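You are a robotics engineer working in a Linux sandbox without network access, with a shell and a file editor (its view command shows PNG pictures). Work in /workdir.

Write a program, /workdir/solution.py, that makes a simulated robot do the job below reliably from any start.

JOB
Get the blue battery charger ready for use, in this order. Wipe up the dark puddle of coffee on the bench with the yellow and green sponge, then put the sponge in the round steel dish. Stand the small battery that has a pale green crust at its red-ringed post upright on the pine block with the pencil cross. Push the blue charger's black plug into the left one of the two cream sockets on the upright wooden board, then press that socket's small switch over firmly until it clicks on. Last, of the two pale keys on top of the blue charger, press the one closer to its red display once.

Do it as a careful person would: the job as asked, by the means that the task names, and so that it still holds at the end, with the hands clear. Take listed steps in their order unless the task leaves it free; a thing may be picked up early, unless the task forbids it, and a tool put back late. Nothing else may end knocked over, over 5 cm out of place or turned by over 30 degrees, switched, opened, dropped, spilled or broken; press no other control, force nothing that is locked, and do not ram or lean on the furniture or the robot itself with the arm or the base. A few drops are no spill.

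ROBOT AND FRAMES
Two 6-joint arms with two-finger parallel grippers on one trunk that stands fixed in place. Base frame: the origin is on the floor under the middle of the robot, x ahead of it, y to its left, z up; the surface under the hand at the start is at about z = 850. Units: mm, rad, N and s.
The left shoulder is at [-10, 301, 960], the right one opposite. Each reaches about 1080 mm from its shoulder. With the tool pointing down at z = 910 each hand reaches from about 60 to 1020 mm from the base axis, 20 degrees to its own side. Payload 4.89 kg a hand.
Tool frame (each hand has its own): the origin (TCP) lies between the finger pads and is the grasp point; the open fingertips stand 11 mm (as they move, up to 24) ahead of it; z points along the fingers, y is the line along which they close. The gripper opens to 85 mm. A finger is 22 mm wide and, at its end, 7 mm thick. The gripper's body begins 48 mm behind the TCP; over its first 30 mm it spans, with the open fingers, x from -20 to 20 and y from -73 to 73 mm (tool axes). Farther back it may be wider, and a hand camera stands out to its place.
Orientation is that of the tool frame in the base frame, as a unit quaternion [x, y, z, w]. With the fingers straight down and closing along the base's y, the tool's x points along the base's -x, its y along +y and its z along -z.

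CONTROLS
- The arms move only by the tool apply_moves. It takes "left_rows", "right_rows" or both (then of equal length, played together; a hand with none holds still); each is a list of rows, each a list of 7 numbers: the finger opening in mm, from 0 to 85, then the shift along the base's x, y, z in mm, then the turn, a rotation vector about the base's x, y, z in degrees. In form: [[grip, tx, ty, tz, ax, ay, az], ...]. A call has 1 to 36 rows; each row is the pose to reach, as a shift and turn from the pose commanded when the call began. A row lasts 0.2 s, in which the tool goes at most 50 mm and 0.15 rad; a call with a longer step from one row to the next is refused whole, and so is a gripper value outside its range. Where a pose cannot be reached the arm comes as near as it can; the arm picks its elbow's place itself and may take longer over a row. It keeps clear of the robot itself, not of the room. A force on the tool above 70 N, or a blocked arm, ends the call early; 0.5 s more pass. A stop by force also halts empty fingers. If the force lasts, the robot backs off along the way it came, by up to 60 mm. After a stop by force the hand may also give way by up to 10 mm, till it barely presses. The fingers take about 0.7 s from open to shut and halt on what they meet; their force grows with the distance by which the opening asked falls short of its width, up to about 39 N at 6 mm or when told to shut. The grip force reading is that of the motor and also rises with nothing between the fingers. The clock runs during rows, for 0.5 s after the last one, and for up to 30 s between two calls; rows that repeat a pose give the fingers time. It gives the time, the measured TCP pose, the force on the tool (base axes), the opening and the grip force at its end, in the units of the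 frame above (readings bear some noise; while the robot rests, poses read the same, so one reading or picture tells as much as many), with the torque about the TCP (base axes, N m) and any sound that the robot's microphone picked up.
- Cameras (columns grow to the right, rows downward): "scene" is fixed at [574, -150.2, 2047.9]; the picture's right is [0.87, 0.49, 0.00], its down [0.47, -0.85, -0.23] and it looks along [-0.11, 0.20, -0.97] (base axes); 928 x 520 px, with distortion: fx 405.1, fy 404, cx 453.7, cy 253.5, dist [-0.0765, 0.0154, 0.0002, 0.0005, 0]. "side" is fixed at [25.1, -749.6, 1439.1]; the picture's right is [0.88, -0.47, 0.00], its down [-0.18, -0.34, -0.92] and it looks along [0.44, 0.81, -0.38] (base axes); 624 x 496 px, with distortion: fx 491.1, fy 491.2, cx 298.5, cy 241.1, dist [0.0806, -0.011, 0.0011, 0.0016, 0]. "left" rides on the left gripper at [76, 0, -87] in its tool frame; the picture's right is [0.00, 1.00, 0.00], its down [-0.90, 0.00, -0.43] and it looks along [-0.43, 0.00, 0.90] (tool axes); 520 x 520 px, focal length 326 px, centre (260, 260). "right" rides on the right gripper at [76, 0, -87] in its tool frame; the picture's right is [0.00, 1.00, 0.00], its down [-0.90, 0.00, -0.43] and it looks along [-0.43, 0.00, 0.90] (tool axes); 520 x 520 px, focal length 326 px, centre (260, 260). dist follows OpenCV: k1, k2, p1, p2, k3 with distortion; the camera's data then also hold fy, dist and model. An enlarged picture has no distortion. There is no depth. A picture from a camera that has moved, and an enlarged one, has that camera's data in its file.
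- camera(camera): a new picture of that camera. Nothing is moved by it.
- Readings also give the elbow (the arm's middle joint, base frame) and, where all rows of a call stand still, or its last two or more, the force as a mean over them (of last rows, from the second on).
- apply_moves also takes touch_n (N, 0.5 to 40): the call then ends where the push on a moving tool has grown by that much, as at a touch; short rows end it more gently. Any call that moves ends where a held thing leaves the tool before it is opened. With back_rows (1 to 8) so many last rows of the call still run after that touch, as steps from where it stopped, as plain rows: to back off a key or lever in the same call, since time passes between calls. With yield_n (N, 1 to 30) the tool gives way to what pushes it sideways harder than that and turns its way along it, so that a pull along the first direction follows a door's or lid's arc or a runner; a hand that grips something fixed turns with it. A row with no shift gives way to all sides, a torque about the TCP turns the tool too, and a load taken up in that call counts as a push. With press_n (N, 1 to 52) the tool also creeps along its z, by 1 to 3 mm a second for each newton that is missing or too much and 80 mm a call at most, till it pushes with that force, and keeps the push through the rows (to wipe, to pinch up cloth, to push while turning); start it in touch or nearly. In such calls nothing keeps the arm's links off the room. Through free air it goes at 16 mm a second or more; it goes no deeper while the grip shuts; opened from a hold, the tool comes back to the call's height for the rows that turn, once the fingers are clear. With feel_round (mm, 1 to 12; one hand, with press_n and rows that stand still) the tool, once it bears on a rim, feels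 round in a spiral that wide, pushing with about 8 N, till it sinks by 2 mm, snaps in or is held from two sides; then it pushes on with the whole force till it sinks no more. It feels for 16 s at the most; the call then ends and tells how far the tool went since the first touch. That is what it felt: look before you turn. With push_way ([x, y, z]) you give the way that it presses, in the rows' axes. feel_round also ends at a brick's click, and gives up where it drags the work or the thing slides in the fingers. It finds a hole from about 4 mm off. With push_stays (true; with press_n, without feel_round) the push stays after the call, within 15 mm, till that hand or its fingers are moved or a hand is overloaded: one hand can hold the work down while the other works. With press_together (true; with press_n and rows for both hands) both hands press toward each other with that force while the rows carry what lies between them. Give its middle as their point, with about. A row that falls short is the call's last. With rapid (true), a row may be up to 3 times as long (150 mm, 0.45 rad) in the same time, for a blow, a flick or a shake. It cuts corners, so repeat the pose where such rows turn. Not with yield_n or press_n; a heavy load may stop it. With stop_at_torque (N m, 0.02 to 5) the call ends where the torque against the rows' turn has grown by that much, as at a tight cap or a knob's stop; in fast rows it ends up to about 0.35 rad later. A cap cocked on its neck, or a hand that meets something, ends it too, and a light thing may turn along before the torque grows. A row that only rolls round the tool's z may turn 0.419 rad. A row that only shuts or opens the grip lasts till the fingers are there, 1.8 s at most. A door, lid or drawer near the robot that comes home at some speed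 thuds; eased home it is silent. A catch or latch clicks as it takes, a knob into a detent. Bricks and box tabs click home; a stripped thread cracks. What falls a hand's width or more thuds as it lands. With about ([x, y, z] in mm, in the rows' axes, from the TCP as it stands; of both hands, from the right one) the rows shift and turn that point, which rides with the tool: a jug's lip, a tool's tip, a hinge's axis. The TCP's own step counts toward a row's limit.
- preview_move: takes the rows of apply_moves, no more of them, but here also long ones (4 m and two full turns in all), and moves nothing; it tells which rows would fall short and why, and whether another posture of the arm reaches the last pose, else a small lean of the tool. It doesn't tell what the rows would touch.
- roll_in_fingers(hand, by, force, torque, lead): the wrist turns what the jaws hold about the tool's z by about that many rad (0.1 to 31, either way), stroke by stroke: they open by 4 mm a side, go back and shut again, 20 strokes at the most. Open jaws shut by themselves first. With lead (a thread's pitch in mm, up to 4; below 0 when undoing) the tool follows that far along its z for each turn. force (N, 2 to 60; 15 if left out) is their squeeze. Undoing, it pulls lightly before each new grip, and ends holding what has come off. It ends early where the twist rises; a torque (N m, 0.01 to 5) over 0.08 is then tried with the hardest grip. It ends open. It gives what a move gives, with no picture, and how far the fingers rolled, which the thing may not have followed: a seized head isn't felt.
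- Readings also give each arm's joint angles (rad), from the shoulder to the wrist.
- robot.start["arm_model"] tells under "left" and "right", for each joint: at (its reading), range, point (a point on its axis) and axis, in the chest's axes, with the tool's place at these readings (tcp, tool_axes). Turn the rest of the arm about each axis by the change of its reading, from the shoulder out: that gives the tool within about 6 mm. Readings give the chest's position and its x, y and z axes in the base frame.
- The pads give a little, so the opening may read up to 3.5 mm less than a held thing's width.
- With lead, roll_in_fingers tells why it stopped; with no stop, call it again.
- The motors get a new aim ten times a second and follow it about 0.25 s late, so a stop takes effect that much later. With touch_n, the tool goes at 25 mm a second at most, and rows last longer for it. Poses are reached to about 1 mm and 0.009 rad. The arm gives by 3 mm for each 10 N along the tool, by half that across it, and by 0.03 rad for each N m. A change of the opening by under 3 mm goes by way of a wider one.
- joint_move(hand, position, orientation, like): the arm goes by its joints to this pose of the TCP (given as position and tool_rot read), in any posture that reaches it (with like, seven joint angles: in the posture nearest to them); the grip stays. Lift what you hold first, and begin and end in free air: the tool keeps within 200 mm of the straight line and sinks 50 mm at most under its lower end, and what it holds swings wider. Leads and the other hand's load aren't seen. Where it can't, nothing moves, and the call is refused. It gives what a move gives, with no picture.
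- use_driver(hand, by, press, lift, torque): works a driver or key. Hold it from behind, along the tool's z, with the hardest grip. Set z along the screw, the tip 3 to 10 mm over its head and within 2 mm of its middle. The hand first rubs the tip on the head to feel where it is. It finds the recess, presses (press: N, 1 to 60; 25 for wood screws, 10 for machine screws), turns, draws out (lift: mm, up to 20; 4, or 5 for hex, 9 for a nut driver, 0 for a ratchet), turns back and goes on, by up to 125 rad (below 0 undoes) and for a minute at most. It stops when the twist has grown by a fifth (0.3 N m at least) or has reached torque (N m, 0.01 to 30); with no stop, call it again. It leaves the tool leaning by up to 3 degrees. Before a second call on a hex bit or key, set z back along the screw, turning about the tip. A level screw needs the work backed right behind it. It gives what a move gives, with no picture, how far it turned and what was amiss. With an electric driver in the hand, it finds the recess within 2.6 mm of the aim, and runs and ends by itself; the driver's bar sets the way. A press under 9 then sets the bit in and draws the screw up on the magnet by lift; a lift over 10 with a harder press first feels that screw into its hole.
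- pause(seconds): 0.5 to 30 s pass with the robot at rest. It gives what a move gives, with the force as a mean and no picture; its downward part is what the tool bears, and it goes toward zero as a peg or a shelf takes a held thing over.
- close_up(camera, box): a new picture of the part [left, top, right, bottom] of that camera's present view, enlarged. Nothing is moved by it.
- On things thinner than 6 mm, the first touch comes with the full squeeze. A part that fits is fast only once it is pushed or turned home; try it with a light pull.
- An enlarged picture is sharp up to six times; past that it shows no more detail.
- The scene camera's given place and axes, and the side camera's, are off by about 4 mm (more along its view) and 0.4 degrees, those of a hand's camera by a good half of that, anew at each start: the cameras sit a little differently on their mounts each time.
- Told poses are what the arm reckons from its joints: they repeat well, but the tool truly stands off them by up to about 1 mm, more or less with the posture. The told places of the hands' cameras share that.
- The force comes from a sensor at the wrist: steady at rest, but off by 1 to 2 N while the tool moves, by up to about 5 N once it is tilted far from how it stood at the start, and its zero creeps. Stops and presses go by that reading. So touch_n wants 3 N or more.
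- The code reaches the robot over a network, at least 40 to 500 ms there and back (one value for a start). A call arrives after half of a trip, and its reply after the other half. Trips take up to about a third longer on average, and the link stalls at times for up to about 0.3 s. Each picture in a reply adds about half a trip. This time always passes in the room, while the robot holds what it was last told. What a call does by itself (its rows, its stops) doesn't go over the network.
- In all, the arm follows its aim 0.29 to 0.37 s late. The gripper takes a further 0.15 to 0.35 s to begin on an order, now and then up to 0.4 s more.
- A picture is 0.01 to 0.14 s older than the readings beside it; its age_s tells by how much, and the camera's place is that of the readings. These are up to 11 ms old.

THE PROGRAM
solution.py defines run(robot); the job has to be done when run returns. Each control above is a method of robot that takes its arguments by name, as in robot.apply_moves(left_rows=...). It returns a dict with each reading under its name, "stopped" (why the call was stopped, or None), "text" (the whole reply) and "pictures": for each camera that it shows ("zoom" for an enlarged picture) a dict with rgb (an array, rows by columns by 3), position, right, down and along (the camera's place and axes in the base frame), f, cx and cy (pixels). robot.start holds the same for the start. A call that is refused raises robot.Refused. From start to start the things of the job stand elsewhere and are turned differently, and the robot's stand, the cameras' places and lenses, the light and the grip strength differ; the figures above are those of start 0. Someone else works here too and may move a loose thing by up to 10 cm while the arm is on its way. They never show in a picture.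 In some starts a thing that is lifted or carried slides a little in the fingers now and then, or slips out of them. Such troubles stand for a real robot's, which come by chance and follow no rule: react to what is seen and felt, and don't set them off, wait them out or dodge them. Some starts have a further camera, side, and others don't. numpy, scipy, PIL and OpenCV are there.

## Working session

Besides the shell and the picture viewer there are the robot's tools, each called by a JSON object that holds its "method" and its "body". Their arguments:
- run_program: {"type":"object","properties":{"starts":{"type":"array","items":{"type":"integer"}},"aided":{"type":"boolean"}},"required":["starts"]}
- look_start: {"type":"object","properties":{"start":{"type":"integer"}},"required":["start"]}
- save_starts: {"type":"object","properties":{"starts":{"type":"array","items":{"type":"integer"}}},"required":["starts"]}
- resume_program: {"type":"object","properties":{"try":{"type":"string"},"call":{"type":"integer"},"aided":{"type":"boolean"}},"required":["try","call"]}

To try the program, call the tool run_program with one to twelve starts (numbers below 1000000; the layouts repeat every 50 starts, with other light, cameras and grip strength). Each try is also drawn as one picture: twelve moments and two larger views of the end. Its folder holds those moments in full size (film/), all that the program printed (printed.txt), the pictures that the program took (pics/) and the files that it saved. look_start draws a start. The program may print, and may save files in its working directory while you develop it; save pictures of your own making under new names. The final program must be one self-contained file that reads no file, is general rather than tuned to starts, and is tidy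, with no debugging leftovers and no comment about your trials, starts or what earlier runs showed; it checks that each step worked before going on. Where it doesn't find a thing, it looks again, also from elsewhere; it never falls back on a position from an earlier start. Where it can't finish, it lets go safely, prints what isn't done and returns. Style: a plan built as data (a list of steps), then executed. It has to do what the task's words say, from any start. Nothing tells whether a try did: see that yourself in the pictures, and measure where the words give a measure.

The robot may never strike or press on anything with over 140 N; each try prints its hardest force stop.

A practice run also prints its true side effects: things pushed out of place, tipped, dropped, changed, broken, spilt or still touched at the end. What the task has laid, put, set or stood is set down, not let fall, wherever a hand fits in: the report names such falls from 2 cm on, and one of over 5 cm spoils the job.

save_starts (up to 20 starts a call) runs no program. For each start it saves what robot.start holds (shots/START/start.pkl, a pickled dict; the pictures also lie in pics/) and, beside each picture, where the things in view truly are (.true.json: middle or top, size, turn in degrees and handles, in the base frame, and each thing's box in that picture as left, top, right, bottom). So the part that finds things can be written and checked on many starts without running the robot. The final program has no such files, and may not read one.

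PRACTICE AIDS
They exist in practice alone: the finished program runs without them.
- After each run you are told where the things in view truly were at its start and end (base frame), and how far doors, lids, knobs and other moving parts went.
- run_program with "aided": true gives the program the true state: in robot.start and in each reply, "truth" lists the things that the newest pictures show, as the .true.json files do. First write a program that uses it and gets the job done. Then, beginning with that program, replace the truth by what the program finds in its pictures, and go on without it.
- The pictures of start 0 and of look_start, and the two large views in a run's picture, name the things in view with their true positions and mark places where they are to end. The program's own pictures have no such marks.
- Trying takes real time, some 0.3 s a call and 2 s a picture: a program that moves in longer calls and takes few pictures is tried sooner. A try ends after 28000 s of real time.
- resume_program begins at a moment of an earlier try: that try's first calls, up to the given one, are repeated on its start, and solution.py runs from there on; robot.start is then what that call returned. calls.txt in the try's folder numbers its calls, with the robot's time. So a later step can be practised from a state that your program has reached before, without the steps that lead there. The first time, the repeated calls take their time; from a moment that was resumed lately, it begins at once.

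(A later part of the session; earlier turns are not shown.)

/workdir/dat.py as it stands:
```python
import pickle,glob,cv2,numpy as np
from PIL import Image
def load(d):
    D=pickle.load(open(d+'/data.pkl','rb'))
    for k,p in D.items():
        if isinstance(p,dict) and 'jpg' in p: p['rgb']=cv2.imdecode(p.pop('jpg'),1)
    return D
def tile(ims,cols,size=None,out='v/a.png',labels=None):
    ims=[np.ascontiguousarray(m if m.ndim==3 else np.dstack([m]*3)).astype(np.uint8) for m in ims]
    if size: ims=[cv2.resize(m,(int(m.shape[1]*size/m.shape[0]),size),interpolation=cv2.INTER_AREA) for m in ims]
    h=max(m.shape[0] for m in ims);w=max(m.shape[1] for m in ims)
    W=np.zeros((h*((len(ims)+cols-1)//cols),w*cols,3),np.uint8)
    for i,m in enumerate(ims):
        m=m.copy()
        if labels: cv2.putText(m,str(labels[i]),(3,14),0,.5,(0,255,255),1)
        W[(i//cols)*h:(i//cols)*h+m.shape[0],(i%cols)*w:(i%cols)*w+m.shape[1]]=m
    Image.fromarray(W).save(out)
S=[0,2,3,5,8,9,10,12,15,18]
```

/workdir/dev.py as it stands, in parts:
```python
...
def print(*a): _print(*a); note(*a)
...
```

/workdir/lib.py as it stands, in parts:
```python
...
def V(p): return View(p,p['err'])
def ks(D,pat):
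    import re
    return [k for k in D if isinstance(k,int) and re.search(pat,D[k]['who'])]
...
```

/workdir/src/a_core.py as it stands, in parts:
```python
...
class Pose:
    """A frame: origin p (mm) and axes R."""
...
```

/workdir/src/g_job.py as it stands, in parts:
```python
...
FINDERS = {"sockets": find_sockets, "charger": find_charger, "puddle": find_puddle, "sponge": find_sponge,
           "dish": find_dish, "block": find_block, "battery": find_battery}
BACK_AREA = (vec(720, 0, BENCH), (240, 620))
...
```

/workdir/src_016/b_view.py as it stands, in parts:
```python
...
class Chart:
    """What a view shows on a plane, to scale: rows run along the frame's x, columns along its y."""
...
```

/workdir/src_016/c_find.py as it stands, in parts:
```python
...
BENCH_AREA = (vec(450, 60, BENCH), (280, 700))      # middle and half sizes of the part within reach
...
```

{"method": "run_program", "body": {"starts": [20,21,22,23,24,25,26,27,28,29]}}

```text
start 20: the program ran to its end; ended at 313 s after 146 calls; force stops 0; side effects: none; picture: runs/017_start20/film.png
truly, at the start (base frame, mm): sponge middle [393.0, 155.0, 866.0]; steel parts dish middle [330.0, 564.0, 871.0], turned -37.0 degrees; gate battery middle [502.0, -271.0, 897.0], turned -10.0 degrees; marked pine block middle [455.0, -32.0, 867.0], turned 90.0 degrees; blue charger plug middle [566.0, 5.0, 873.0], turned -134.0 degrees; inner bench outlet middle [648.0, -250.0, 1003.0], turned -90.0 degrees; inner bench outlet switch middle [625.0, -245.0, 1033.0], turned to 0.0 degrees (shut 0.0, open 48.0); rate key middle [781.0, 274.0, 940.0], slid to -0.0 (shut 0.0, open 2.0); outer bench outlet switch middle [625.0, -345.0, 1033.0], turned to 0.0 degrees (shut 0.0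, open 48.0); cartridge fuse middle [384.0, -170.0, 857.0], turned -80.0 degrees; cartridge fuse middle [384.0, -245.0, 857.0], turned -105.0 degrees
truly, at the end (base frame, mm): sponge middle [331.0, 563.0, 880.0]; steel parts dish middle [330.0, 564.0, 871.0], turned -37.0 degrees; gate battery middle [456.0, -32.0, 932.0], turned -91.0 degrees; marked pine block middle [455.0, -32.0, 867.0], turned 90.0 degrees; blue charger plug middle [626.0, -250.0, 979.0], turned -90.0 degrees; inner bench outlet middle [648.0, -250.0, 1003.0], turned -90.0 degrees; inner bench outlet switch middle [625.0, -255.0, 1033.0], turned to 48.0 degrees (shut 0.0, open 48.0); rate key middle [781.0, 274.0, 940.0], slid to -0.0 (shut 0.0, open 2.0); spray bottle trigger middle [275.0, -673.0, 1075.0], turned to -0.0 degrees (shut 0.0, open 20.0); outer bench outlet switch middle [625.0, -345.0, 1033.0], turned to 0.0 degrees (shut 0.0, open 48.0); wire brush middle [400.0, -500.0, 870.0], turned -85.0 degrees; alarm battery middle [510.0, -500.0, 897.0], turned -98.0 degrees; degreaser spray middle [275.0, -710.0, 985.0], turned -90.0 degrees; cartridge fuse middle [384.0, -245.0, 857.0], turned -105.0 degrees
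truly, parts that move: inner bench outlet switch turns from 0 (shut) to 48 (open) degrees: 0 at the start, 0 to 48 on the way, 48 at the end; rate key slides from 0 (shut) to 2 (open) mm: -0 at the start, -0 to -0 on the way, -0 at the end; outer bench outlet switch turns from 0 (shut) to 48 (open) degrees: 0 at the start, 0 to 0 on the way, 0 at the end; start key slides from 0 (shut) to 2 (open) mm: -0 at the start, -0 to -0 on the way, -0 at the end; blue charger black clamp lever turns from 0 (shut) to 28 (open) degrees: -0 at the start, -0 to -0 on the way, -0 at the end; blue charger red clamp lever turns from 0 (shut) to 28 (open) degrees: -0 at the start, -0 to -0 on the way, -0 at the end; drill chuck turns from 0 (shut) to 360 (open) degrees: 0 at the start, 0 to 0 on the way, 0 at the end; drill trigger slides from 0 (shut) to 7 (open) mm: -0 at the start, -0 to -0 on the way, -0 at the end
The job is done.

start 21: the program ran to its end; ended at 457 s after 215 calls; force stops 0; side effects: none; picture: runs/017_start21/film.png
truly, at the start (base frame, mm): sponge middle [324.0, 118.0, 866.0]; steel parts dish middle [353.0, 423.0, 871.0], turned -17.0 degrees; gate battery middle [497.0, -296.0, 897.0], turned -145.0 degrees; marked pine block middle [353.0, -31.0, 867.0], turned 13.0 degrees; blue charger plug middle [496.0, -39.0, 871.0], turned 179.0 degrees; inner bench outlet middle [648.0, -300.0, 1003.0], turned -90.0 degrees; inner bench outlet switch middle [625.0, -295.0, 1033.0], turned to 0.0 degrees (shut 0.0, open 48.0); rate key middle [781.0, 224.0, 940.0], slid to -0.0 (shut 0.0, open 2.0)
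truly, at the end (base frame, mm): sponge middle [356.0, 426.0, 880.0]; steel parts dish middle [353.0, 423.0, 871.0], turned -17.0 degrees; gate battery middle [352.0, -32.0, 932.0], turned -167.0 degrees; marked pine block middle [353.0, -31.0, 867.0], turned 13.0 degrees; blue charger plug middle [468.0, 1.0, 872.0], turned -173.0 degrees; inner bench outlet middle [648.0, -300.0, 1003.0], turned -90.0 degrees; inner bench outlet switch middle [625.0, -295.0, 1033.0], turned to 0.0 degrees (shut 0.0, open 48.0); rate key middle [781.0, 224.0, 940.0], slid to -0.0 (shut 0.0, open 2.0); spray bottle trigger middle [275.0, -723.0, 1075.0], turned to -0.0 degrees (shut 0.0, open 20.0); outer bench outlet switch middle [625.0, -395.0, 1033.0], turned to 0.0 degrees (shut 0.0, open 48.0); alarm battery middle [510.0, -550.0, 897.0], turned -98.0 degrees; wire brush middle [400.0, -550.0, 870.0], turned -85.0 degrees; cartridge fuse middle [384.0, -295.0, 857.0], turned -105.0 degrees
truly, parts that move: inner bench outlet switch turns from 0 (shut) to 48 (open) degrees: 0 at the start, 0 to 0 on the way, 0 at the end; rate key slides from 0 (shut) to 2 (open) mm: -0 at the start, -0 to -0 on the way, -0 at the end; outer bench outlet switch turns from 0 (shut) to 48 (open) degrees: 0 at the start, 0 to 0 on the way, 0 at the end; start key slides from 0 (shut) to 2 (open) mm: -0 at the start, -0 to -0 on the way, -0 at the end; blue charger black clamp lever turns from 0 (shut) to 28 (open) degrees: -0 at the start, -0 to -0 on the way, -0 at the end; blue charger red clamp lever turns from 0 (shut) to 28 (open) degrees: -0 at the start, -0 to -0 on the way, -0 at the end; drill trigger slides from 0 (shut) to 7 (open) mm: -0 at the start, -0 to -0 on the way, -0 at the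 end; drill chuck turns from 0 (shut) to 360 (open) degrees: 0 at the start, 0 to 0 on the way, 0 at the end
Trying to stand the battery on the block: the fingers met something on their way round the battery.
Trying to push the plug into the left socket: neither hand can get at the plug.
Trying to push the plug into the left socket: neither hand can get at the plug.
Trying to push the plug into the left socket: neither hand can get at the plug.
Trying to push the plug into the left socket: neither hand can get at the plug.
Trying to push the plug into the left socket: neither hand can get at the plug.
Trying to push the plug into the left socket: neither hand can get at the plug.
Trying to push the plug into the left socket: neither hand can get at the plug.
Trying to push the plug into the left socket: neither hand can get at the plug.
Trying to push the plug into the left socket: neither hand can get at the plug.
Trying to push the plug into the left socket: neither hand can get at the plug.
Trying to push the plug into the left socket: neither hand can get at the plug.
Trying to push the plug into the left socket: neither hand can get at the plug.
Not done: push the plug into the left socket; switch the socket on; press the key nearer the display; take the hands clear.

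start 22: the program ran to its end; ended at 308 s after 129 calls; force stops 0; side effects: none; picture: runs/017_start22/film.png
truly, at the start (base frame, mm): sponge middle [337.0, 307.0, 866.0]; steel parts dish middle [322.0, 493.0, 871.0], turned -65.0 degrees; gate battery middle [471.0, -265.0, 897.0], turned -107.0 degrees; marked pine block middle [340.0, -6.0, 867.0], turned 5.0 degrees; blue charger plug middle [538.0, 48.0, 871.0], turned 79.0 degrees; inner bench outlet middle [648.0, -250.0, 1003.0], turned -90.0 degrees; inner bench outlet switch middle [625.0, -245.0, 1033.0], turned to 0.0 degrees (shut 0.0, open 48.0); rate key middle [781.0, 274.0, 940.0], slid to -0.0 (shut 0.0, open 2.0); outer bench outlet switch middle [625.0, -345.0, 1033.0], turned to 0.0 degrees (shut 0.0, open 48.0)
truly, at the end (base frame, mm): sponge middle [325.0, 495.0, 880.0]; steel parts dish middle [322.0, 493.0, 871.0], turned -65.0 degrees; gate battery middle [337.0, -6.0, 932.0], turned -175.0 degrees; marked pine block middle [340.0, -6.0, 867.0], turned 5.0 degrees; blue charger plug middle [626.0, -250.0, 979.0], turned -90.0 degrees; inner bench outlet middle [648.0, -250.0, 1003.0], turned -90.0 degrees; inner bench outlet switch middle [625.0, -255.0, 1033.0], turned to 48.0 degrees (shut 0.0, open 48.0); rate key middle [781.0, 274.0, 940.0], slid to -0.0 (shut 0.0, open 2.0); spray bottle trigger middle [275.0, -673.0, 1075.0], turned to -0.0 degrees (shut 0.0, open 20.0); outer bench outlet switch middle [625.0, -345.0, 1033.0], turned to 0.0 degrees (shut 0.0, open 48.0); wire brush middle [400.0, -500.0, 870.0], turned -85.0 degrees; alarm battery middle [510.0, -500.0, 897.0], turned -98.0 degrees; degreaser spray middle [275.0, -710.0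, 985.0], turned -90.0 degrees; cartridge fuse middle [384.0, -245.0, 857.0], turned -105.0 degrees
truly, parts that move: inner bench outlet switch turns from 0 (shut) to 48 (open) degrees: 0 at the start, 0 to 48 on the way, 48 at the end; rate key slides from 0 (shut) to 2 (open) mm: -0 at the start, -0 to -0 on the way, -0 at the end; outer bench outlet switch turns from 0 (shut) to 48 (open) degrees: 0 at the start, 0 to 0 on the way, 0 at the end; start key slides from 0 (shut) to 2 (open) mm: -0 at the start, -0 to -0 on the way, -0 at the end; blue charger black clamp lever turns from 0 (shut) to 28 (open) degrees: -0 at the start, -0 to -0 on the way, -0 at the end; drill trigger slides from 0 (shut) to 7 (open) mm: -0 at the start, -0 to -0 on the way, -0 at the end; blue charger red clamp lever turns from 0 (shut) to 28 (open) degrees: -0 at the start, -0 to -0 on the way, -0 at the end; drill chuck turns from 0 (shut) to 360 (open) degrees: 0 at the start, 0 to 0 on the way, 0 at the end
The job is done.

start 23: the program ran to its end; ended at 385 s after 182 calls; force stops 0; side effects: none; picture: runs/017_start23/film.png
truly, at the start (base frame, mm): sponge middle [348.0, 174.0, 866.0]; steel parts dish middle [353.0, 451.0, 871.0], turned -158.0 degrees; gate battery middle [527.0, -264.0, 897.0], turned 74.0 degrees; marked pine block middle [433.0, -70.0, 867.0], turned 178.0 degrees; blue charger plug middle [635.0, -94.0, 871.0], turned 14.0 degrees; inner bench outlet middle [698.0, -250.0, 1003.0], turned -90.0 degrees; inner bench outlet switch middle [675.0, -245.0, 1033.0], turned to 0.0 degrees (shut 0.0, open 48.0); rate key middle [831.0, 274.0, 940.0], slid to -0.0 (shut 0.0, open 2.0); cartridge fuse middle [434.0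, -170.0, 857.0], turned -80.0 degrees; cartridge fuse middle [434.0, -245.0, 857.0], turned -105.0 degrees
truly, at the end (base frame, mm): sponge middle [352.0, 450.0, 880.0]; steel parts dish middle [353.0, 451.0, 871.0], turned -158.0 degrees; gate battery middle [432.0, -70.0, 932.0], turned -2.0 degrees; marked pine block middle [433.0, -70.0, 867.0], turned 178.0 degrees; blue charger plug middle [676.0, -250.0, 979.0], turned -90.0 degrees; inner bench outlet middle [698.0, -250.0, 1003.0], turned -90.0 degrees; inner bench outlet switch middle [675.0, -255.0, 1033.0], turned to 48.0 degrees (shut 0.0, open 48.0); rate key middle [831.0, 274.0, 940.0], slid to -0.0 (shut 0.0, open 2.0); outer bench outlet switch middle [675.0, -345.0, 1033.0], turned to 0.0 degrees (shut 0.0, open 48.0); wire brush middle [450.0, -500.0, 870.0], turned -85.0 degrees; alarm battery middle [560.0, -500.0, 897.0], turned -98.0 degrees; degreaser spray middle [325.0, -710.0, 985.0], turned -90.0 degrees; cartridge fuse middle [434.0, -245.0, 857.0], turned -105.0 degrees
truly, parts that move: inner bench outlet switch turns from 0 (shut) to 48 (open) degrees: 0 at the start, 0 to 48 on the way, 48 at the end; rate key slides from 0 (shut) to 2 (open) mm: -0 at the start, -0 to -0 on the way, -0 at the end; outer bench outlet switch turns from 0 (shut) to 48 (open) degrees: 0 at the start, 0 to 0 on the way, 0 at the end; start key slides from 0 (shut) to 2 (open) mm: -0 at the start, -0 to -0 on the way, -0 at the end; blue charger black clamp lever turns from 0 (shut) to 28 (open) degrees: -0 at the start, -0 to -0 on the way, -0 at the end; blue charger red clamp lever turns from 0 (shut) to 28 (open) degrees: -0 at the start, -0 to -0 on the way, -0 at the end; drill chuck turns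 from 0 (shut) to 360 (open) degrees: 0 at the start, 0 to 0 on the way, 0 at the end; parts case lid turns from 0 (shut) to 110 (open) degrees: -0 at the start, -0 to -0 on the way, -0 at the end
Trying to stand the battery on the block: the fingers met something on their way round the battery.
Trying to switch the socket on: the left hand has no room.
Trying to switch the socket on: the left hand has no room.
Trying to switch the socket on: the left hand has no room.
Not done: switch the socket on; press the key nearer the display; take the hands clear.

start 24: the program ran to its end; ended at 312 s after 146 calls; force stops 0; side effects: none; picture: runs/017_start24/film.png
truly, at the start (base frame, mm): sponge middle [301.0, 174.0, 866.0]; steel parts dish middle [301.0, 501.0, 871.0], turned 91.0 degrees; gate battery middle [487.0, -257.0, 897.0], turned -120.0 degrees; marked pine block middle [346.0, -49.0, 867.0], turned -13.0 degrees; blue charger plug middle [540.0, -38.0, 870.0], turned -90.0 degrees; inner bench outlet middle [648.0, -300.0, 1003.0], turned -90.0 degrees; inner bench outlet switch middle [625.0, -295.0, 1033.0], turned to 0.0 degrees (shut 0.0, open 48.0); rate key middle [781.0, 224.0, 940.0], slid to -0.0 (shut 0.0, open 2.0)
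truly, at the end (base frame, mm): sponge middle [308.0, 503.0, 880.0]; steel parts dish middle [301.0, 501.0, 871.0], turned 91.0 degrees; gate battery middle [345.0, -48.0, 932.0], turned 166.0 degrees; marked pine block middle [346.0, -49.0, 867.0], turned -13.0 degrees; blue charger plug middle [626.0, -300.0, 979.0], turned -90.0 degrees; inner bench outlet middle [648.0, -300.0, 1003.0], turned -90.0 degrees; inner bench outlet switch middle [625.0, -305.0, 1033.0], turned to 48.0 degrees (shut 0.0, open 48.0); rate key middle [781.0, 224.0, 940.0], slid to -0.0 (shut 0.0, open 2.0); outer bench outlet switch middle [625.0, -395.0, 1033.0], turned to 0.0 degrees (shut 0.0, open 48.0); alarm battery middle [510.0, -550.0, 897.0], turned -98.0 degrees; wire brush middle [400.0, -550.0, 870.0], turned -85.0 degrees; cartridge fuse middle [384.0, -295.0, 857.0], turned -105.0 degrees
truly, parts that move: inner bench outlet switch turns from 0 (shut) to 48 (open) degrees: 0 at the start, 0 to 48 on the way, 48 at the end; rate key slides from 0 (shut) to 2 (open) mm: -0 at the start, -0 to -0 on the way, -0 at the end; outer bench outlet switch turns from 0 (shut) to 48 (open) degrees: 0 at the start, 0 to 0 on the way, 0 at the end; start key slides from 0 (shut) to 2 (open) mm: -0 at the start, -0 to -0 on the way, -0 at the end; blue charger black clamp lever turns from 0 (shut) to 28 (open) degrees: -0 at the start, -0 to -0 on the way, -0 at the end; blue charger red clamp lever turns from 0 (shut) to 28 (open) degrees: -0 at the start, -0 to -0 on the way, -0 at the end; drill chuck turns from 0 (shut) to 360 (open) degrees: 0 at the start, 0 to 0 on the way, 0 at the end; spray bottle trigger turns from 0 (shut) to 20 (open) degrees: -0 at the start, -0 to -0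 on the way, -0 at the end
The job is done.

start 25: the program ran to its end; ended at 346 s after 148 calls; force stops 0; side effects: none; picture: runs/017_start25/film.png
truly, at the start (base frame, mm): sponge middle [303.0, 219.0, 866.0]; steel parts dish middle [375.0, 592.0, 871.0], turned 138.0 degrees; gate battery middle [506.0, -209.0, 897.0], turned -14.0 degrees; marked pine block middle [357.0, 17.0, 867.0], turned -164.0 degrees; blue charger plug middle [554.0, 59.0, 871.0], turned 97.0 degrees; inner bench outlet middle [648.0, -200.0, 1003.0], turned -90.0 degrees; inner bench outlet switch middle [625.0, -195.0, 1033.0], turned to 0.0 degrees (shut 0.0, open 48.0); rate key middle [781.0, 324.0, 940.0], slid to -0.0 (shut 0.0, open 2.0); outer bench outlet switch middle [625.0, -295.0, 1033.0], turned to 0.0 degrees (shut 0.0, open 48.0); cartridge fuse middle [384.0, -120.0, 857.0], turned -80.0 degrees; cartridge fuse middle [384.0, -195.0, 857.0], turned -105.0 degrees
truly, at the end (base frame, mm): sponge middle [381.0, 592.0, 880.0]; steel parts dish middle [375.0, 592.0, 871.0], turned 138.0 degrees; gate battery middle [355.0, 17.0, 932.0], turned 16.0 degrees; marked pine block middle [357.0, 17.0, 867.0], turned -164.0 degrees; blue charger plug middle [626.0, -200.0, 979.0], turned -91.0 degrees; inner bench outlet middle [648.0, -200.0, 1003.0], turned -90.0 degrees; inner bench outlet switch middle [625.0, -205.0, 1033.0], turned to 48.0 degrees (shut 0.0, open 48.0); rate key middle [781.0, 324.0, 940.0], slid to -0.0 (shut 0.0, open 2.0); spray bottle trigger middle [275.0, -623.0, 1075.0], turned to -0.0 degrees (shut 0.0, open 20.0); outer bench outlet switch middle [625.0, -295.0, 1033.0], turned to 0.0 degrees (shut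 0.0, open 48.0); wire brush middle [400.0, -450.0, 870.0], turned -85.0 degrees; alarm battery middle [510.0, -450.0, 897.0], turned -98.0 degrees; degreaser spray middle [275.0, -660.0, 985.0], turned -90.0 degrees
truly, parts that move: inner bench outlet switch turns from 0 (shut) to 48 (open) degrees: 0 at the start, 0 to 48 on the way, 48 at the end; rate key slides from 0 (shut) to 2 (open) mm: -0 at the start, -0 to -0 on the way, -0 at the end; outer bench outlet switch turns from 0 (shut) to 48 (open) degrees: 0 at the start, 0 to 0 on the way, 0 at the end; spray bottle trigger turns from 0 (shut) to 20 (open) degrees: -0 at the start, -0 to -0 on the way, -0 at the end; start key slides from 0 (shut) to 2 (open) mm: -0 at the start, -0 to -0 on the way, -0 at the end; blue charger black clamp lever turns from 0 (shut) to 28 (open) degrees: -0 at the start, -0 to -0 on the way, -0 at the end; blue charger red clamp lever turns from 0 (shut) to 28 (open) degrees: -0 at the start, -0 to -0 on the way, -0 at the end; drill chuck turns from 0 (shut) to 360 (open) degrees: 0 at the start, 0 to 0 on the way, 0 at the end
The job is done.

start 26: the program ran to its end; ended at 105 s after 50 calls; force stops 0; side effects: none; picture: runs/017_start26/film.png
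truly, at the start (base frame, mm): sponge middle [480.0, 341.0, 866.0]; steel parts dish middle [291.0, 534.0, 871.0], turned 159.0 degrees; gate battery middle [465.0, -136.0, 897.0], turned -88.0 degrees; marked pine block middle [308.0, 92.0, 867.0], turned 86.0 degrees; blue charger plug middle [575.0, 73.0, 871.0], turned 132.0 degrees; inner bench outlet middle [648.0, -200.0, 1003.0], turned -90.0 degrees; inner bench outlet switch middle [625.0, -195.0, 1033.0], turned to 0.0 degrees (shut 0.0, open 48.0); rate key middle [781.0, 324.0, 940.0], slid to -0.0 (shut 0.0, open 2.0); cartridge fuse middle [384.0, -120.0, 857.0], turned -80.0 degrees; outer bench outlet switch middle [625.0, -295.0, 1033.0], turned to 0.0 degrees (shut 0.0, open 48.0); cartridge fuse middle [384.0, -195.0, 857.0], turned -105.0 degrees; wood chip middle [543.0, 5.0, 852.0], turned -120.0 degrees
truly, at the end (base frame, mm): sponge middle [479.0, 344.0, 866.0]; steel parts dish middle [291.0, 534.0, 871.0], turned 159.0 degrees; gate battery middle [465.0, -136.0, 897.0], turned -88.0 degrees; marked pine block middle [308.0, 92.0, 867.0], turned 86.0 degrees; blue charger plug middle [575.0, 73.0, 871.0], turned 132.0 degrees; inner bench outlet middle [648.0, -200.0, 1003.0], turned -90.0 degrees; inner bench outlet switch middle [625.0, -195.0, 1033.0], turned to 0.0 degrees (shut 0.0, open 48.0); rate key middle [781.0, 324.0, 940.0], slid to -0.0 (shut 0.0, open 2.0); spray bottle trigger middle [275.0, -623.0, 1075.0], turned to -0.0 degrees (shut 0.0, open 20.0); outer bench outlet switch middle [625.0, -295.0, 1033.0], turned to 0.0 degrees (shut 0.0, open 48.0); wire brush middle [400.0, -450.0, 870.0], turned -85.0 degrees; alarm battery middle [510.0, -450.0, 897.0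], turned -98.0 degrees; degreaser spray middle [275.0, -660.0, 985.0], turned -90.0 degrees
truly, parts that move: inner bench outlet switch turns from 0 (shut) to 48 (open) degrees: 0 at the start, 0 to 0 on the way, 0 at the end; rate key slides from 0 (shut) to 2 (open) mm: -0 at the start, -0 to -0 on the way, -0 at the end; outer bench outlet switch turns from 0 (shut) to 48 (open) degrees: 0 at the start, 0 to 0 on the way, 0 at the end; start key slides from 0 (shut) to 2 (open) mm: -0 at the start, -0 to -0 on the way, -0 at the end; blue charger black clamp lever turns from 0 (shut) to 28 (open) degrees: -0 at the start, -0 to -0 on the way, -0 at the end; multimeter dial turns from 0 (shut) to 180 (open) degrees: 0 at the start, 0 to 0 on the way, 0 at the end; drill trigger slides from 0 (shut) to 7 (open) mm: -0 at the start, -0 to -0 on the way, -0 at the end; blue charger red clamp lever turns from 0 (shut) to 28 (open) degrees: -0 at the start, -0 to -0 on the way, -0 at the end
Trying to put the sponge in the dish: the left hand has no clear way.
Trying to put the sponge in the dish: the left hand has no clear way.
Trying to put the sponge in the dish: the left hand has no clear way.
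Trying to put the sponge in the dish: the left hand has no clear way.
Trying to put the sponge in the dish: the left hand has no clear way.
Not done: put the sponge in the dish; stand the battery on the block; push the plug into the left socket; switch the socket on; press the key nearer the display; take the hands clear.

start 27: the program ran to its end; ended at 403 s after 170 calls; force stops 0; side effects: none; picture: runs/017_start27/film.png
truly, at the start (base frame, mm): sponge middle [435.0, 13.0, 866.0]; steel parts dish middle [426.0, 367.0, 871.0], turned 156.0 degrees; gate battery middle [505.0, -281.0, 897.0], turned -73.0 degrees; marked pine block middle [302.0, -38.0, 867.0], turned -84.0 degrees; blue charger plug middle [525.0, -106.0, 871.0], turned -84.0 degrees; inner bench outlet middle [648.0, -250.0, 1003.0], turned -90.0 degrees; inner bench outlet switch middle [625.0, -245.0, 1033.0], turned to 0.0 degrees (shut 0.0, open 48.0); rate key middle [781.0, 274.0, 940.0], slid to -0.0 (shut 0.0, open 2.0); outer bench outlet switch middle [625.0, -345.0, 1033.0], turned to 0.0 degrees (shut 0.0, open 48.0); cartridge fuse middle [384.0, -245.0, 857.0], turned -105.0 degrees; cartridge fuse middle [384.0, -170.0, 857.0], turned -80.0 degrees
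truly, at the end (base frame, mm): sponge middle [428.0, 366.0, 880.0]; steel parts dish middle [426.0, 367.0, 871.0], turned 156.0 degrees; gate battery middle [302.0, -38.0, 932.0], turned -84.0 degrees; marked pine block middle [302.0, -38.0, 867.0], turned -84.0 degrees; blue charger plug middle [626.0, -250.0, 979.0], turned -90.0 degrees; inner bench outlet middle [648.0, -250.0, 1003.0], turned -90.0 degrees; inner bench outlet switch middle [625.0, -255.0, 1033.0], turned to 48.0 degrees (shut 0.0, open 48.0); rate key middle [781.0, 274.0, 940.0], slid to -0.0 (shut 0.0, open 2.0); spray bottle trigger middle [275.0, -673.0, 1075.0], turned to -0.0 degrees (shut 0.0, open 20.0); outer bench outlet switch middle [625.0, -345.0, 1033.0], turned to 0.0 degrees (shut 0.0, open 48.0); alarm battery middle [510.0, -500.0, 897.0], turned -98.0 degrees; wire brush middle [400.0, -500.0, 870.0], turned -85.0 degrees; degreaser spray middle [275.0, -710.0, 985.0], turned -90.0 degrees; cartridge fuse middle [384.0, -245.0, 857.0], turned -105.0 degrees
truly, parts that move: inner bench outlet switch turns from 0 (shut) to 48 (open) degrees: 0 at the start, 0 to 48 on the way, 48 at the end; rate key slides from 0 (shut) to 2 (open) mm: -0 at the start, -0 to -0 on the way, -0 at the end; outer bench outlet switch turns from 0 (shut) to 48 (open) degrees: 0 at the start, 0 to 0 on the way, 0 at the end; start key slides from 0 (shut) to 2 (open) mm: -0 at the start, -0 to -0 on the way, -0 at the end; blue charger black clamp lever turns from 0 (shut) to 28 (open) degrees: -0 at the start, -0 to -0 on the way, -0 at the end; blue charger red clamp lever turns from 0 (shut) to 28 (open) degrees: -0 at the start, -0 to -0 on the way, -0 at the end; multimeter dial turns from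 0 (shut) to 180 (open) degrees: 0 at the start, 0 to 0 on the way, 0 at the end; spray bottle trigger turns from 0 (shut) to 20 (open) degrees: -0 at the start, -0 to -0 on the way, -0 at the end
Trying to stand the battery on the block: the block is no longer where it was.
The job is done.

start 28: the program ran to its end; ended at 332 s after 134 calls; force stops 0; side effects: none; picture: runs/017_start28/film.png
truly, at the start (base frame, mm): sponge middle [375.0, 147.0, 866.0]; steel parts dish middle [357.0, 304.0, 871.0], turned 5.0 degrees; gate battery middle [495.0, -340.0, 897.0], turned -87.0 degrees; marked pine block middle [382.0, -49.0, 867.0], turned 18.0 degrees; blue charger plug middle [527.0, -43.0, 871.0], turned 172.0 degrees; inner bench outlet middle [648.0, -300.0, 1003.0], turned -90.0 degrees; inner bench outlet switch middle [625.0, -295.0, 1033.0], turned to 0.0 degrees (shut 0.0, open 48.0); rate key middle [781.0, 224.0, 940.0], slid to -0.0 (shut 0.0, open 2.0)
truly, at the end (base frame, mm): sponge middle [363.0, 306.0, 880.0]; steel parts dish middle [357.0, 304.0, 871.0], turned 5.0 degrees; gate battery middle [383.0, -49.0, 932.0], turned -161.0 degrees; marked pine block middle [382.0, -49.0, 867.0], turned 18.0 degrees; blue charger plug middle [626.0, -300.0, 979.0], turned -90.0 degrees; inner bench outlet middle [648.0, -300.0, 1003.0], turned -90.0 degrees; inner bench outlet switch middle [625.0, -305.0, 1033.0], turned to 48.0 degrees (shut 0.0, open 48.0); rate key middle [781.0, 224.0, 940.0], slid to -0.0 (shut 0.0, open 2.0); spray bottle trigger middle [275.0, -723.0, 1075.0], turned to -0.0 degrees (shut 0.0, open 20.0); outer bench outlet switch middle [625.0, -395.0, 1033.0], turned to 0.0 degrees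 (shut 0.0, open 48.0); alarm battery middle [510.0, -550.0, 897.0], turned -98.0 degrees; wire brush middle [400.0, -550.0, 870.0], turned -85.0 degrees; cartridge fuse middle [384.0, -295.0, 857.0], turned -105.0 degrees
truly, parts that move: inner bench outlet switch turns from 0 (shut) to 48 (open) degrees: 0 at the start, 0 to 48 on the way, 48 at the end; rate key slides from 0 (shut) to 2 (open) mm: -0 at the start, -0 to -0 on the way, -0 at the end; outer bench outlet switch turns from 0 (shut) to 48 (open) degrees: 0 at the start, 0 to 0 on the way, 0 at the end; start key slides from 0 (shut) to 2 (open) mm: -0 at the start, -0 to -0 on the way, -0 at the end; blue charger black clamp lever turns from 0 (shut) to 28 (open) degrees: -0 at the start, -0 to -0 on the way, -0 at the end; blue charger red clamp lever turns from 0 (shut) to 28 (open) degrees: -0 at the start, -0 to -0 on the way, -0 at the end; drill trigger slides from 0 (shut) to 7 (open) mm: -0 at the start, -0 to -0 on the way, -0 at the end; spray bottle trigger turns from 0 (shut) to 20 (open) degrees: -0 at the start, -0 to -0 on the way, -0 at the end
The job is done.

start 29: the program ran to its end; ended at 334 s after 143 calls; force stops 0; side effects: none; picture: runs/017_start29/film.png
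truly, at the start (base frame, mm): sponge middle [286.0, 221.0, 866.0]; steel parts dish middle [377.0, 387.0, 871.0], turned -17.0 degrees; gate battery middle [495.0, -161.0, 897.0], turned -179.0 degrees; marked pine block middle [312.0, 34.0, 867.0], turned 132.0 degrees; blue charger plug middle [525.0, 72.0, 873.0], turned -43.0 degrees; inner bench outlet middle [648.0, -200.0, 1003.0], turned -90.0 degrees; inner bench outlet switch middle [625.0, -195.0, 1033.0], turned to 0.0 degrees (shut 0.0, open 48.0); rate key middle [781.0, 324.0, 940.0], slid to -0.0 (shut 0.0, open 2.0); outer bench outlet switch middle [625.0, -295.0, 1033.0], turned to 0.0 degrees (shut 0.0, open 48.0); cartridge fuse middle [384.0, -120.0, 857.0], turned -80.0 degrees; cartridge fuse middle [384.0, -195.0, 857.0], turned -105.0 degrees
truly, at the end (base frame, mm): sponge middle [379.0, 388.0, 880.0]; steel parts dish middle [377.0, 387.0, 871.0], turned -17.0 degrees; gate battery middle [310.0, 38.0, 932.0], turned 132.0 degrees; marked pine block middle [312.0, 34.0, 867.0], turned 132.0 degrees; blue charger plug middle [626.0, -200.0, 979.0], turned -90.0 degrees; inner bench outlet middle [648.0, -200.0, 1003.0], turned -90.0 degrees; inner bench outlet switch middle [625.0, -205.0, 1033.0], turned to 48.0 degrees (shut 0.0, open 48.0); rate key middle [781.0, 324.0, 940.0], slid to -0.0 (shut 0.0, open 2.0); spray bottle trigger middle [275.0, -623.0, 1075.0], turned to -0.0 degrees (shut 0.0, open 20.0); outer bench outlet switch middle [625.0, -295.0, 1033.0], turned to 0.0 degrees (shut 0.0, open 48.0); wire brush middle [400.0, -450.0, 870.0], turned -85.0 degrees; alarm battery middle [510.0, -450.0, 897.0], turned -98.0 degrees; degreaser spray middle [275.0, -660.0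, 985.0], turned -90.0 degrees
truly, parts that move: inner bench outlet switch turns from 0 (shut) to 48 (open) degrees: 0 at the start, 0 to 48 on the way, 48 at the end; rate key slides from 0 (shut) to 2 (open) mm: -0 at the start, -0 to -0 on the way, -0 at the end; outer bench outlet switch turns from 0 (shut) to 48 (open) degrees: 0 at the start, 0 to 0 on the way, 0 at the end; spray bottle trigger turns from 0 (shut) to 20 (open) degrees: -0 at the start, -0 to -0 on the way, -0 at the end; start key slides from 0 (shut) to 2 (open) mm: -0 at the start, -0 to -0 on the way, -0 at the end; blue charger black clamp lever turns from 0 (shut) to 28 (open) degrees: -0 at the start, -0 to -0 on the way, -0 at the end; blue charger red clamp lever turns from 0 (shut) to 28 (open) degrees: -0 at the start, -0 to -0 on the way, -0 at the end; drill trigger slides from 0 (shut) to 7 (open) mm: -0 at the start, -0 to -0 on the way, -0 at the end
The job is done.
```

```bash
cd /workdir; for s in 21 23 26; do grep -m1 "# {" runs/017_start$s/log.txt | cut -c1-420; done; echo; tail -22 runs/017_start26/log.txt | cut -c1-170; grep -n "SLIDE" runs/017_start26/log.txt; python3 - <<'E'
from lib import *
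D=load('runs/017_start21'); k=ks(D,'measure_lying_plug')[:2]; ims=[D[x]['rgb'] for x in k]
D=load('runs/017_start23'); k2=ks(D,'search')[:2]; ims+=[D[x]['rgb'] for x in k2]
D=load('runs/017_start26'); k3=[x for x in D if isinstance(x,int)]; ims+=[D[k3[0]]['rgb'],D[k3[-1]]['rgb']]
tile(ims,3,380)
E
```

```text
   # {'charger': [826.0, 259.0, 942.0], 'puddle': [505.0, 98.0, 850.0], 'sponge': [319.0, 118.0, 881.0], 'dish': [352.0, 424.0, 892.0], 'block': [353.0, -32.0, 885.0], 'sockets': [634.0, -299.0, 986.0], 'battery': [495.0, -296.0, 944.0], 'plug': [495.0, -46.0, 867.0]} {'left': array([-2.66998674, -0.52769298,  1.44572929]), 'right': array([-0.02799059, -2.34082722, -2.21699623])}
   # {'charger': [842.0, 97.0, 942.0], 'puddle': [558.0, 149.0, 850.0], 'sponge': [347.0, 175.0, 881.0], 'dish': [350.0, 449.0, 892.0], 'block': [436.0, -71.0, 885.0], 'sockets': [684.0, -251.0, 986.0], 'battery': [525.0, -265.0, 944.0], 'plug': [562.0, -188.0, 867.0]} {'left': array([-1.97479298, -2.01268259,  0.31582518]), 'right': array([-0.44773201,  1.14864298,  1.00908704])}
   # {'charger': [829.0, 361.0, 942.0], 'puddle': [506.0, 200.0, 850.0], 'sponge': [474.0, 344.0, 881.0], 'dish': [442.0, -99.0, 892.0], 'block': [308.0, 93.0, 885.0], 'sockets': [636.0, -199.0, 986.0], 'battery': [464.0, -135.0, 944.0], 'plug': [573.0, 73.0, 867.0]} {'left': array([-2.91822938,  0.32090889,  6.37498214]), 'right': array([ 2.10227642,  1.2101092 , -2.25203751])}

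   # Trying to put the sponge in the dish: the left hand has no clear way.
36 t76.5 r [380.2, -284.3, 1299.7] F[-0.5, -0.1, -0.4] T[0.02, -0.06, 0.01] o85.3/0.2 {'seconds': 1.0} recover  
37 t78.0 r [380.2, -284.3, 1299.7] F[0.0, 0.2, -0.1] T[-0.02, -0.01, 0.01] o85.3/0.0  set_grip < recover  
38 pic left picture < measure_held_sponge < stow_sponge
   # SLIDE -1.5
   # Trying to put the sponge in the dish: the left hand has no clear way.
39 t80.3 r [380.2, -284.3, 1299.7] F[0.1, 0.0, 0.0] T[-0.01, 0.03, 0.01] o85.3/0.1 {'seconds': 1.0} recover  
40 t81.8 r [380.2, -284.3, 1299.7] F[-0.2, 0.1, 0.5] T[-0.01, -0.03, 0.02] o85.3/0.0  set_grip < recover  
41 pic left picture < measure_held_sponge < stow_sponge
   # SLIDE -1.5
   # Trying to put the sponge in the dish: the left hand has no clear way.
   # STATE let_go call 41 t 81.8
42 t84.2 r [380.2, -284.3, 1299.7] F[0.3, 0.3, 0.1] T[-0.04, 0.04, 0.02] o85.3/0.2 {'seconds': 1.0} recover < let_go  
43 t85.6 r [380.1, -284.3, 1299.7] F[0.1, 0.1, 0.0] T[-0.01, 0.02, 0.02] o85.3/0.0  set_grip < recover < let_go  
44 t87.9 r [339.6, -419.6, 1260.1] F[0.0, 0.0, -0.3] T[0.0, 0.02, -0.02] o85.3/0.1  park < put_back < let_go  
45 t91.7 l [475.6, 342.9, 927.2] F[0.7, 0.0, 1.0] T[0.0, 0.11, -0.01] o46.1/5.4  travel_to_any < put_back < let_go  
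46 t95.4 l [476.2, 342.8, 885.1] F[-0.3, -0.2, 2.5] T[0.0, 0.0, 0.0] o46.1/5.2 {'touch_n': 4.0} feel < set_down < put_back < let_go STOP stopped in row 14 (left hand): th
47 t97.4 l [476.0, 342.7, 884.8] F[-0.4, -0.2, 0.1] T[0.03, -0.05, 0.01] o75.2/0.1  set_grip < release < set_down < put_back < let_go  
48 t99.8 l [475.5, 343.9, 975.1] F[-0.3, -0.2, 0.7] T[0.02, -0.04, 0.0] o75.2/0.1  set_down < put_back < let_go  
49 t101.8 l [475.5, 343.9, 975.1] F[0.3, 0.6, 0.5] T[-0.09, 0.04, 0.01] o85.3/0.1  set_grip < set_down < put_back < let_go  
50 t105.1 l [360.1, 439.9, 1260.0] F[-0.1, -0.6, 0.3] T[0.09, -0.02, -0.01] o85.3/0.1  park < clear_hands < let_go  
   # Not done: put the sponge in the dish; stand the battery on the block; push the plug into the left socket; switch the socket on; press the key nearer the display; tak
21:   # SLIDE -2.5
35:   # SLIDE -2.5
40:   # SLIDE -1.5
45:   # SLIDE -1.5
50:   # SLIDE -1.5
55:   # SLIDE -1.5
```

View /workdir/v/a.png

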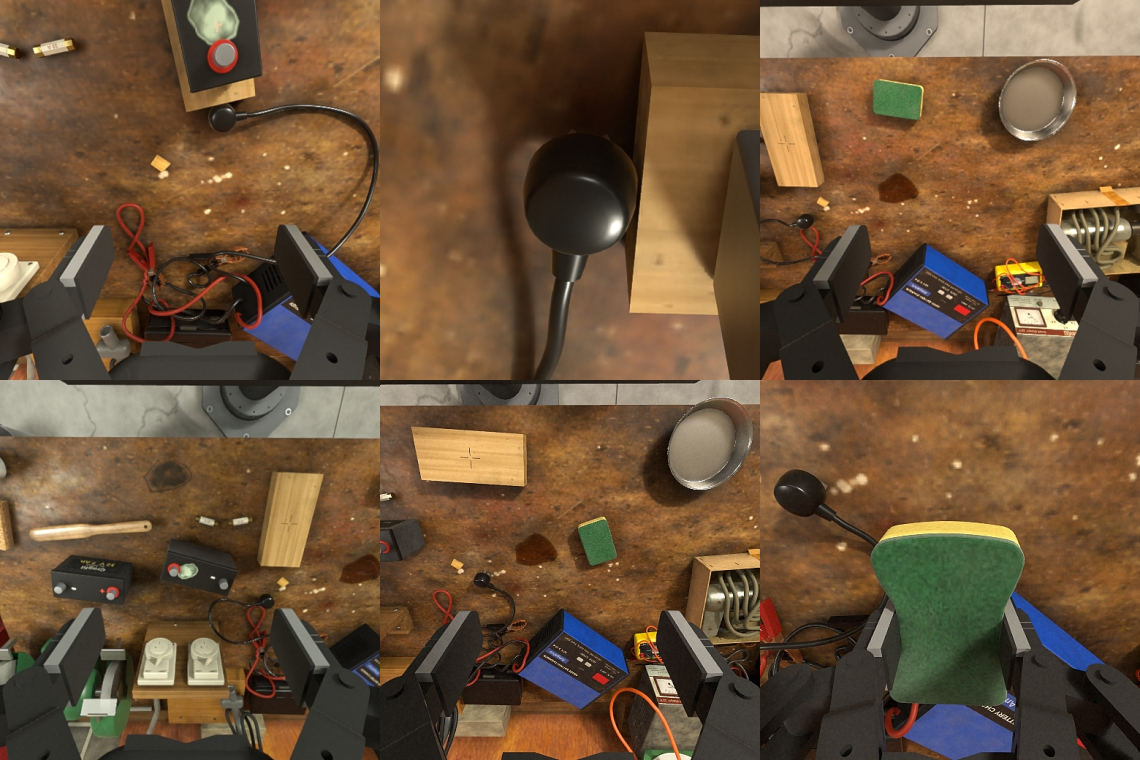

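```bash
cd /workdir && cat > t24.py <<'E'
from lib import *
import sys,glob
from multiprocessing import Pool
def one(r):
    D=load(r); out=r[5:]+'\n'
    for k in ks(D,'search < look_round')[:2]:
        v=V(D[k]); out+=f'  {D[k]["cam"][0]} '
        for n in ('dish','charger','block','sponge','battery','puddle'):
            f=FINDERS[n](v,BACK_AREA if n in('sockets','charger') else BENCH_AREA)
            if f: out+=f'{n[:4]} {f[0]:.2f} ({f[1].p[0]:.0f},{f[1].p[1]:.0f}) '
        out+='\n'
    return out
if __name__=='__main__':
    with Pool(2) as P: print(''.join(P.map(one,sorted(glob.glob(sys.argv[1])))))
E
python3 t24.py 'runs/017_*'
```

```text
017_start20
  l dish 0.84 (328,562) char 1.00 (826,308) bloc 0.85 (454,-33) spon 0.98 (394,156) pudd 0.81 (506,148) 
  r bloc 0.87 (457,-34) batt 0.84 (503,-273) pudd 0.50 (505,132) 
017_start21
  l dish 0.90 (352,424) char 1.00 (826,259) bloc 0.73 (351,-29) spon 1.00 (319,118) pudd 0.80 (505,98) 
  r bloc 0.91 (353,-32) batt 0.66 (495,-296) pudd 0.50 (505,95) 
017_start22
  l dish 0.75 (323,495) char 1.00 (831,311) bloc 0.79 (342,-3) spon 0.98 (336,305) pudd 0.85 (509,150) 
  r bloc 0.92 (340,-5) batt 0.70 (471,-264) pudd 0.53 (501,136) 
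017_start23
  l dish 0.74 (350,449) char 1.00 (842,97) bloc 0.86 (436,-71) spon 0.99 (347,175) pudd 0.81 (558,149) 
  r dish 0.50 (577,-529) bloc 0.86 (434,-69) batt 0.68 (525,-265) pudd 0.66 (559,145) 
017_start24
  l dish 0.71 (306,503) char 1.00 (834,260) bloc 0.83 (348,-46) spon 0.99 (300,179) pudd 0.80 (510,101) 
  r bloc 0.82 (347,-49) batt 0.66 (485,-258) pudd 0.74 (508,96) 
017_start25
  l dish 0.82 (376,592) char 1.00 (834,360) bloc 0.81 (358,17) spon 1.00 (302,220) pudd 0.83 (509,198) 
  r dish 0.45 (185,-559) bloc 0.98 (357,16) batt 0.62 (504,-210) 
017_start26
  l dish 0.60 (442,-99) char 1.00 (829,361) bloc 0.96 (308,93) spon 0.99 (474,344) pudd 0.83 (506,200) 
  r bloc 0.88 (308,94) batt 0.69 (464,-135) 
017_start27
  l dish 0.86 (425,366) char 1.00 (828,308) bloc 0.89 (300,-28) spon 0.96 (431,17) pudd 0.82 (506,149) 
  r bloc 0.93 (300,-38) spon 0.97 (431,12) batt 0.57 (503,-279) pudd 0.68 (505,138) 
017_start28
  l dish 0.87 (360,305) char 1.00 (837,258) bloc 0.71 (386,-48) spon 0.99 (379,148) pudd 0.80 (506,99) 
  r bloc 0.83 (386,-47) batt 0.62 (496,-340) pudd 0.77 (505,99) 
017_start29
  l dish 0.91 (377,387) char 1.00 (833,360) bloc 0.92 (314,34) spon 0.99 (287,217) pudd 0.81 (509,199) 
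  r bloc 0.93 (313,36) batt 0.56 (495,-161) 
```

```bash
cd /workdir && python3 - <<'E'
from lib import *
D=load('runs/017_start21'); K=[k for k in D if isinstance(k,int)]
print([(k,D[k]['who'][:45]) for k in K[:22]])
ims=[]
sel=[K[0]]+ks(D,'still_wet')[:2]+ks(D,'stand_battery')[:1]+ks(D,'measure_lying_plug')[:1]
for k in sel:
    c=Chart(V(D[k]),Pose([540,40,865]),(170,200),1.0); ims.append(c.rgb[::-1,::-1])
tile(ims,3,300,labels=sel)
E
grep -m3 "# fit" runs/017_start21/log.txt | cut -c1-200
```

```text
[(2, 'picture < look < search < look_round'), (4, 'picture < look < search < look_round'), (5, 'picture < look < look_round'), (7, 'picture < look < locate < wipe_up_coffee'), (9, 'picture < look < locate < reach_round < take_'), (11, 'picture < look < reach_round < take_sponge < '), (17, 'picture < measure_held_sponge < take_sponge <'), (26, 'picture < look < still_wet < wipe_up_coffee'), (28, 'picture < look < still_wet < wipe_up_coffee'), (29, 'picture < measure_held_sponge < stow_sponge'), (31, 'picture < look < stow_sponge'), (36, 'picture < look < stow_sponge'), (39, 'picture < look < locate < stand_battery'), (41, 'picture < look < locate < reach_round < take_'), (43, 'picture < look < reach_round < take_battery <'), (52, 'picture < look < locate < stand_battery'), (54, 'picture < look < locate < reach_round < take_'), (56, 'picture < look < locate < reach_round < take_'), (58, 'picture < look < reach_round < take_battery <'), (66, 'picture < carry_battery < stand_battery'), (70, 'picture < look < stand_battery'), (77, 'picture < look < locate < stand_battery')]
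   # fit 0.65 [0.7  0.7  0.38] [468.21  -5.67 866.98] z [-0.08 -0.03 -1.  ] x [-0.14  0.99 -0.02] vs first guess 164.36 [  5.58  -8.51 -16.03] off [1.98 0.76 1.47]
   # fit 0.63 [0.63 0.78 0.42] [468.24  -5.27 867.46] z [-0.07 -0.01 -1.  ] x [-0.14  0.99  0.  ] vs first guess 176.25 [ -0.09  -3.69 -28.19] off [1.85 0.57 1.34]
   # fit 0.63 [0.63 0.77 0.44] [468.48  -5.26 867.35] z [-0.07 -0.01 -1.  ] x [-0.14  0.99  0.  ] vs first guess 176.32 [  0.14  -4.09 -29.79] off [1.87 0.62 1.26]
```

View /workdir/v/a.png

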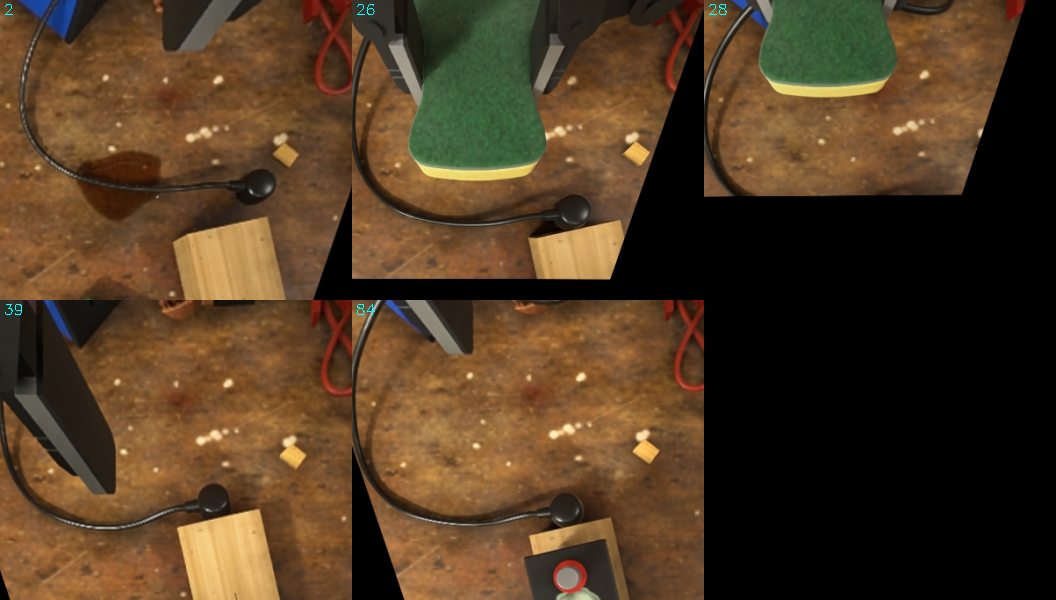

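{"method": "save_starts", "body": {"starts": [70,71,72,73,74,75,76,77,78,79,120,121,122,123,124,125,126,127,128,129]}}

```text
shots/70: start.pkl, pics/000_scene.true.json, pics/000_right.true.json, pics/000_left.true.json, pics/000_side.true.json
shots/71: start.pkl, pics/000_scene.true.json, pics/000_right.true.json, pics/000_left.true.json, pics/000_side.true.json
shots/72: start.pkl, pics/000_scene.true.json, pics/000_right.true.json, pics/000_left.true.json, pics/000_side.true.json
shots/73: start.pkl, pics/000_scene.true.json, pics/000_right.true.json, pics/000_left.true.json, pics/000_side.true.json
shots/74: start.pkl, pics/000_scene.true.json, pics/000_right.true.json, pics/000_left.true.json, pics/000_side.true.json
shots/75: start.pkl, pics/000_scene.true.json, pics/000_right.true.json, pics/000_left.true.json, pics/000_side.true.json
shots/76: start.pkl, pics/000_scene.true.json, pics/000_right.true.json, pics/000_left.true.json, pics/000_side.true.json
shots/77: start.pkl, pics/000_scene.true.json, pics/000_right.true.json, pics/000_left.true.json, pics/000_side.true.json
shots/78: start.pkl, pics/000_scene.true.json, pics/000_right.true.json, pics/000_left.true.json, pics/000_side.true.json
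shots/79: start.pkl, pics/000_scene.true.json, pics/000_right.true.json, pics/000_left.true.json, pics/000_side.true.json
shots/120: start.pkl, pics/000_scene.true.json, pics/000_right.true.json, pics/000_left.true.json, pics/000_side.true.json
shots/121: start.pkl, pics/000_scene.true.json, pics/000_right.true.json, pics/000_left.true.json, pics/000_side.true.json
shots/122: start.pkl, pics/000_scene.true.json, pics/000_right.true.json, pics/000_left.true.json, pics/000_side.true.json
shots/123: start.pkl, pics/000_scene.true.json, pics/000_right.true.json, pics/000_left.true.json, pics/000_side.true.json
shots/124: start.pkl, pics/000_scene.true.json, pics/000_right.true.json, pics/000_left.true.json, pics/000_side.true.json
shots/125: start.pkl, pics/000_scene.true.json, pics/000_right.true.json, pics/000_left.true.json, pics/000_side.true.json
shots/126: start.pkl, pics/000_scene.true.json, pics/000_right.true.json, pics/000_left.true.json, pics/000_side.true.json
shots/127: start.pkl, pics/000_scene.true.json, pics/000_right.true.json, pics/000_left.true.json, pics/000_side.true.json
shots/128: start.pkl, pics/000_scene.true.json, pics/000_right.true.json, pics/000_left.true.json, pics/000_side.true.json
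shots/129: start.pkl, pics/000_scene.true.json, pics/000_right.true.json, pics/000_left.true.json, pics/000_side.true.json
```

```bash
cd /workdir && ls runs/017_start21 shots/0 shots/0/pics; ls shots | wc -l
```

```text
runs/017_start21:
calls.txt
data.pkl
film
film.png
log.txt
pics
printed.txt
solution.py
states.pkl

shots/0:
pics
start.pkl

shots/0/pics:
000_left.json
000_left.png
000_left.true.json
000_right.json
000_right.png
000_right.true.json
000_scene.json
000_scene.png
000_scene.true.json
000_side.json
000_side.png
000_side.true.json
40
```

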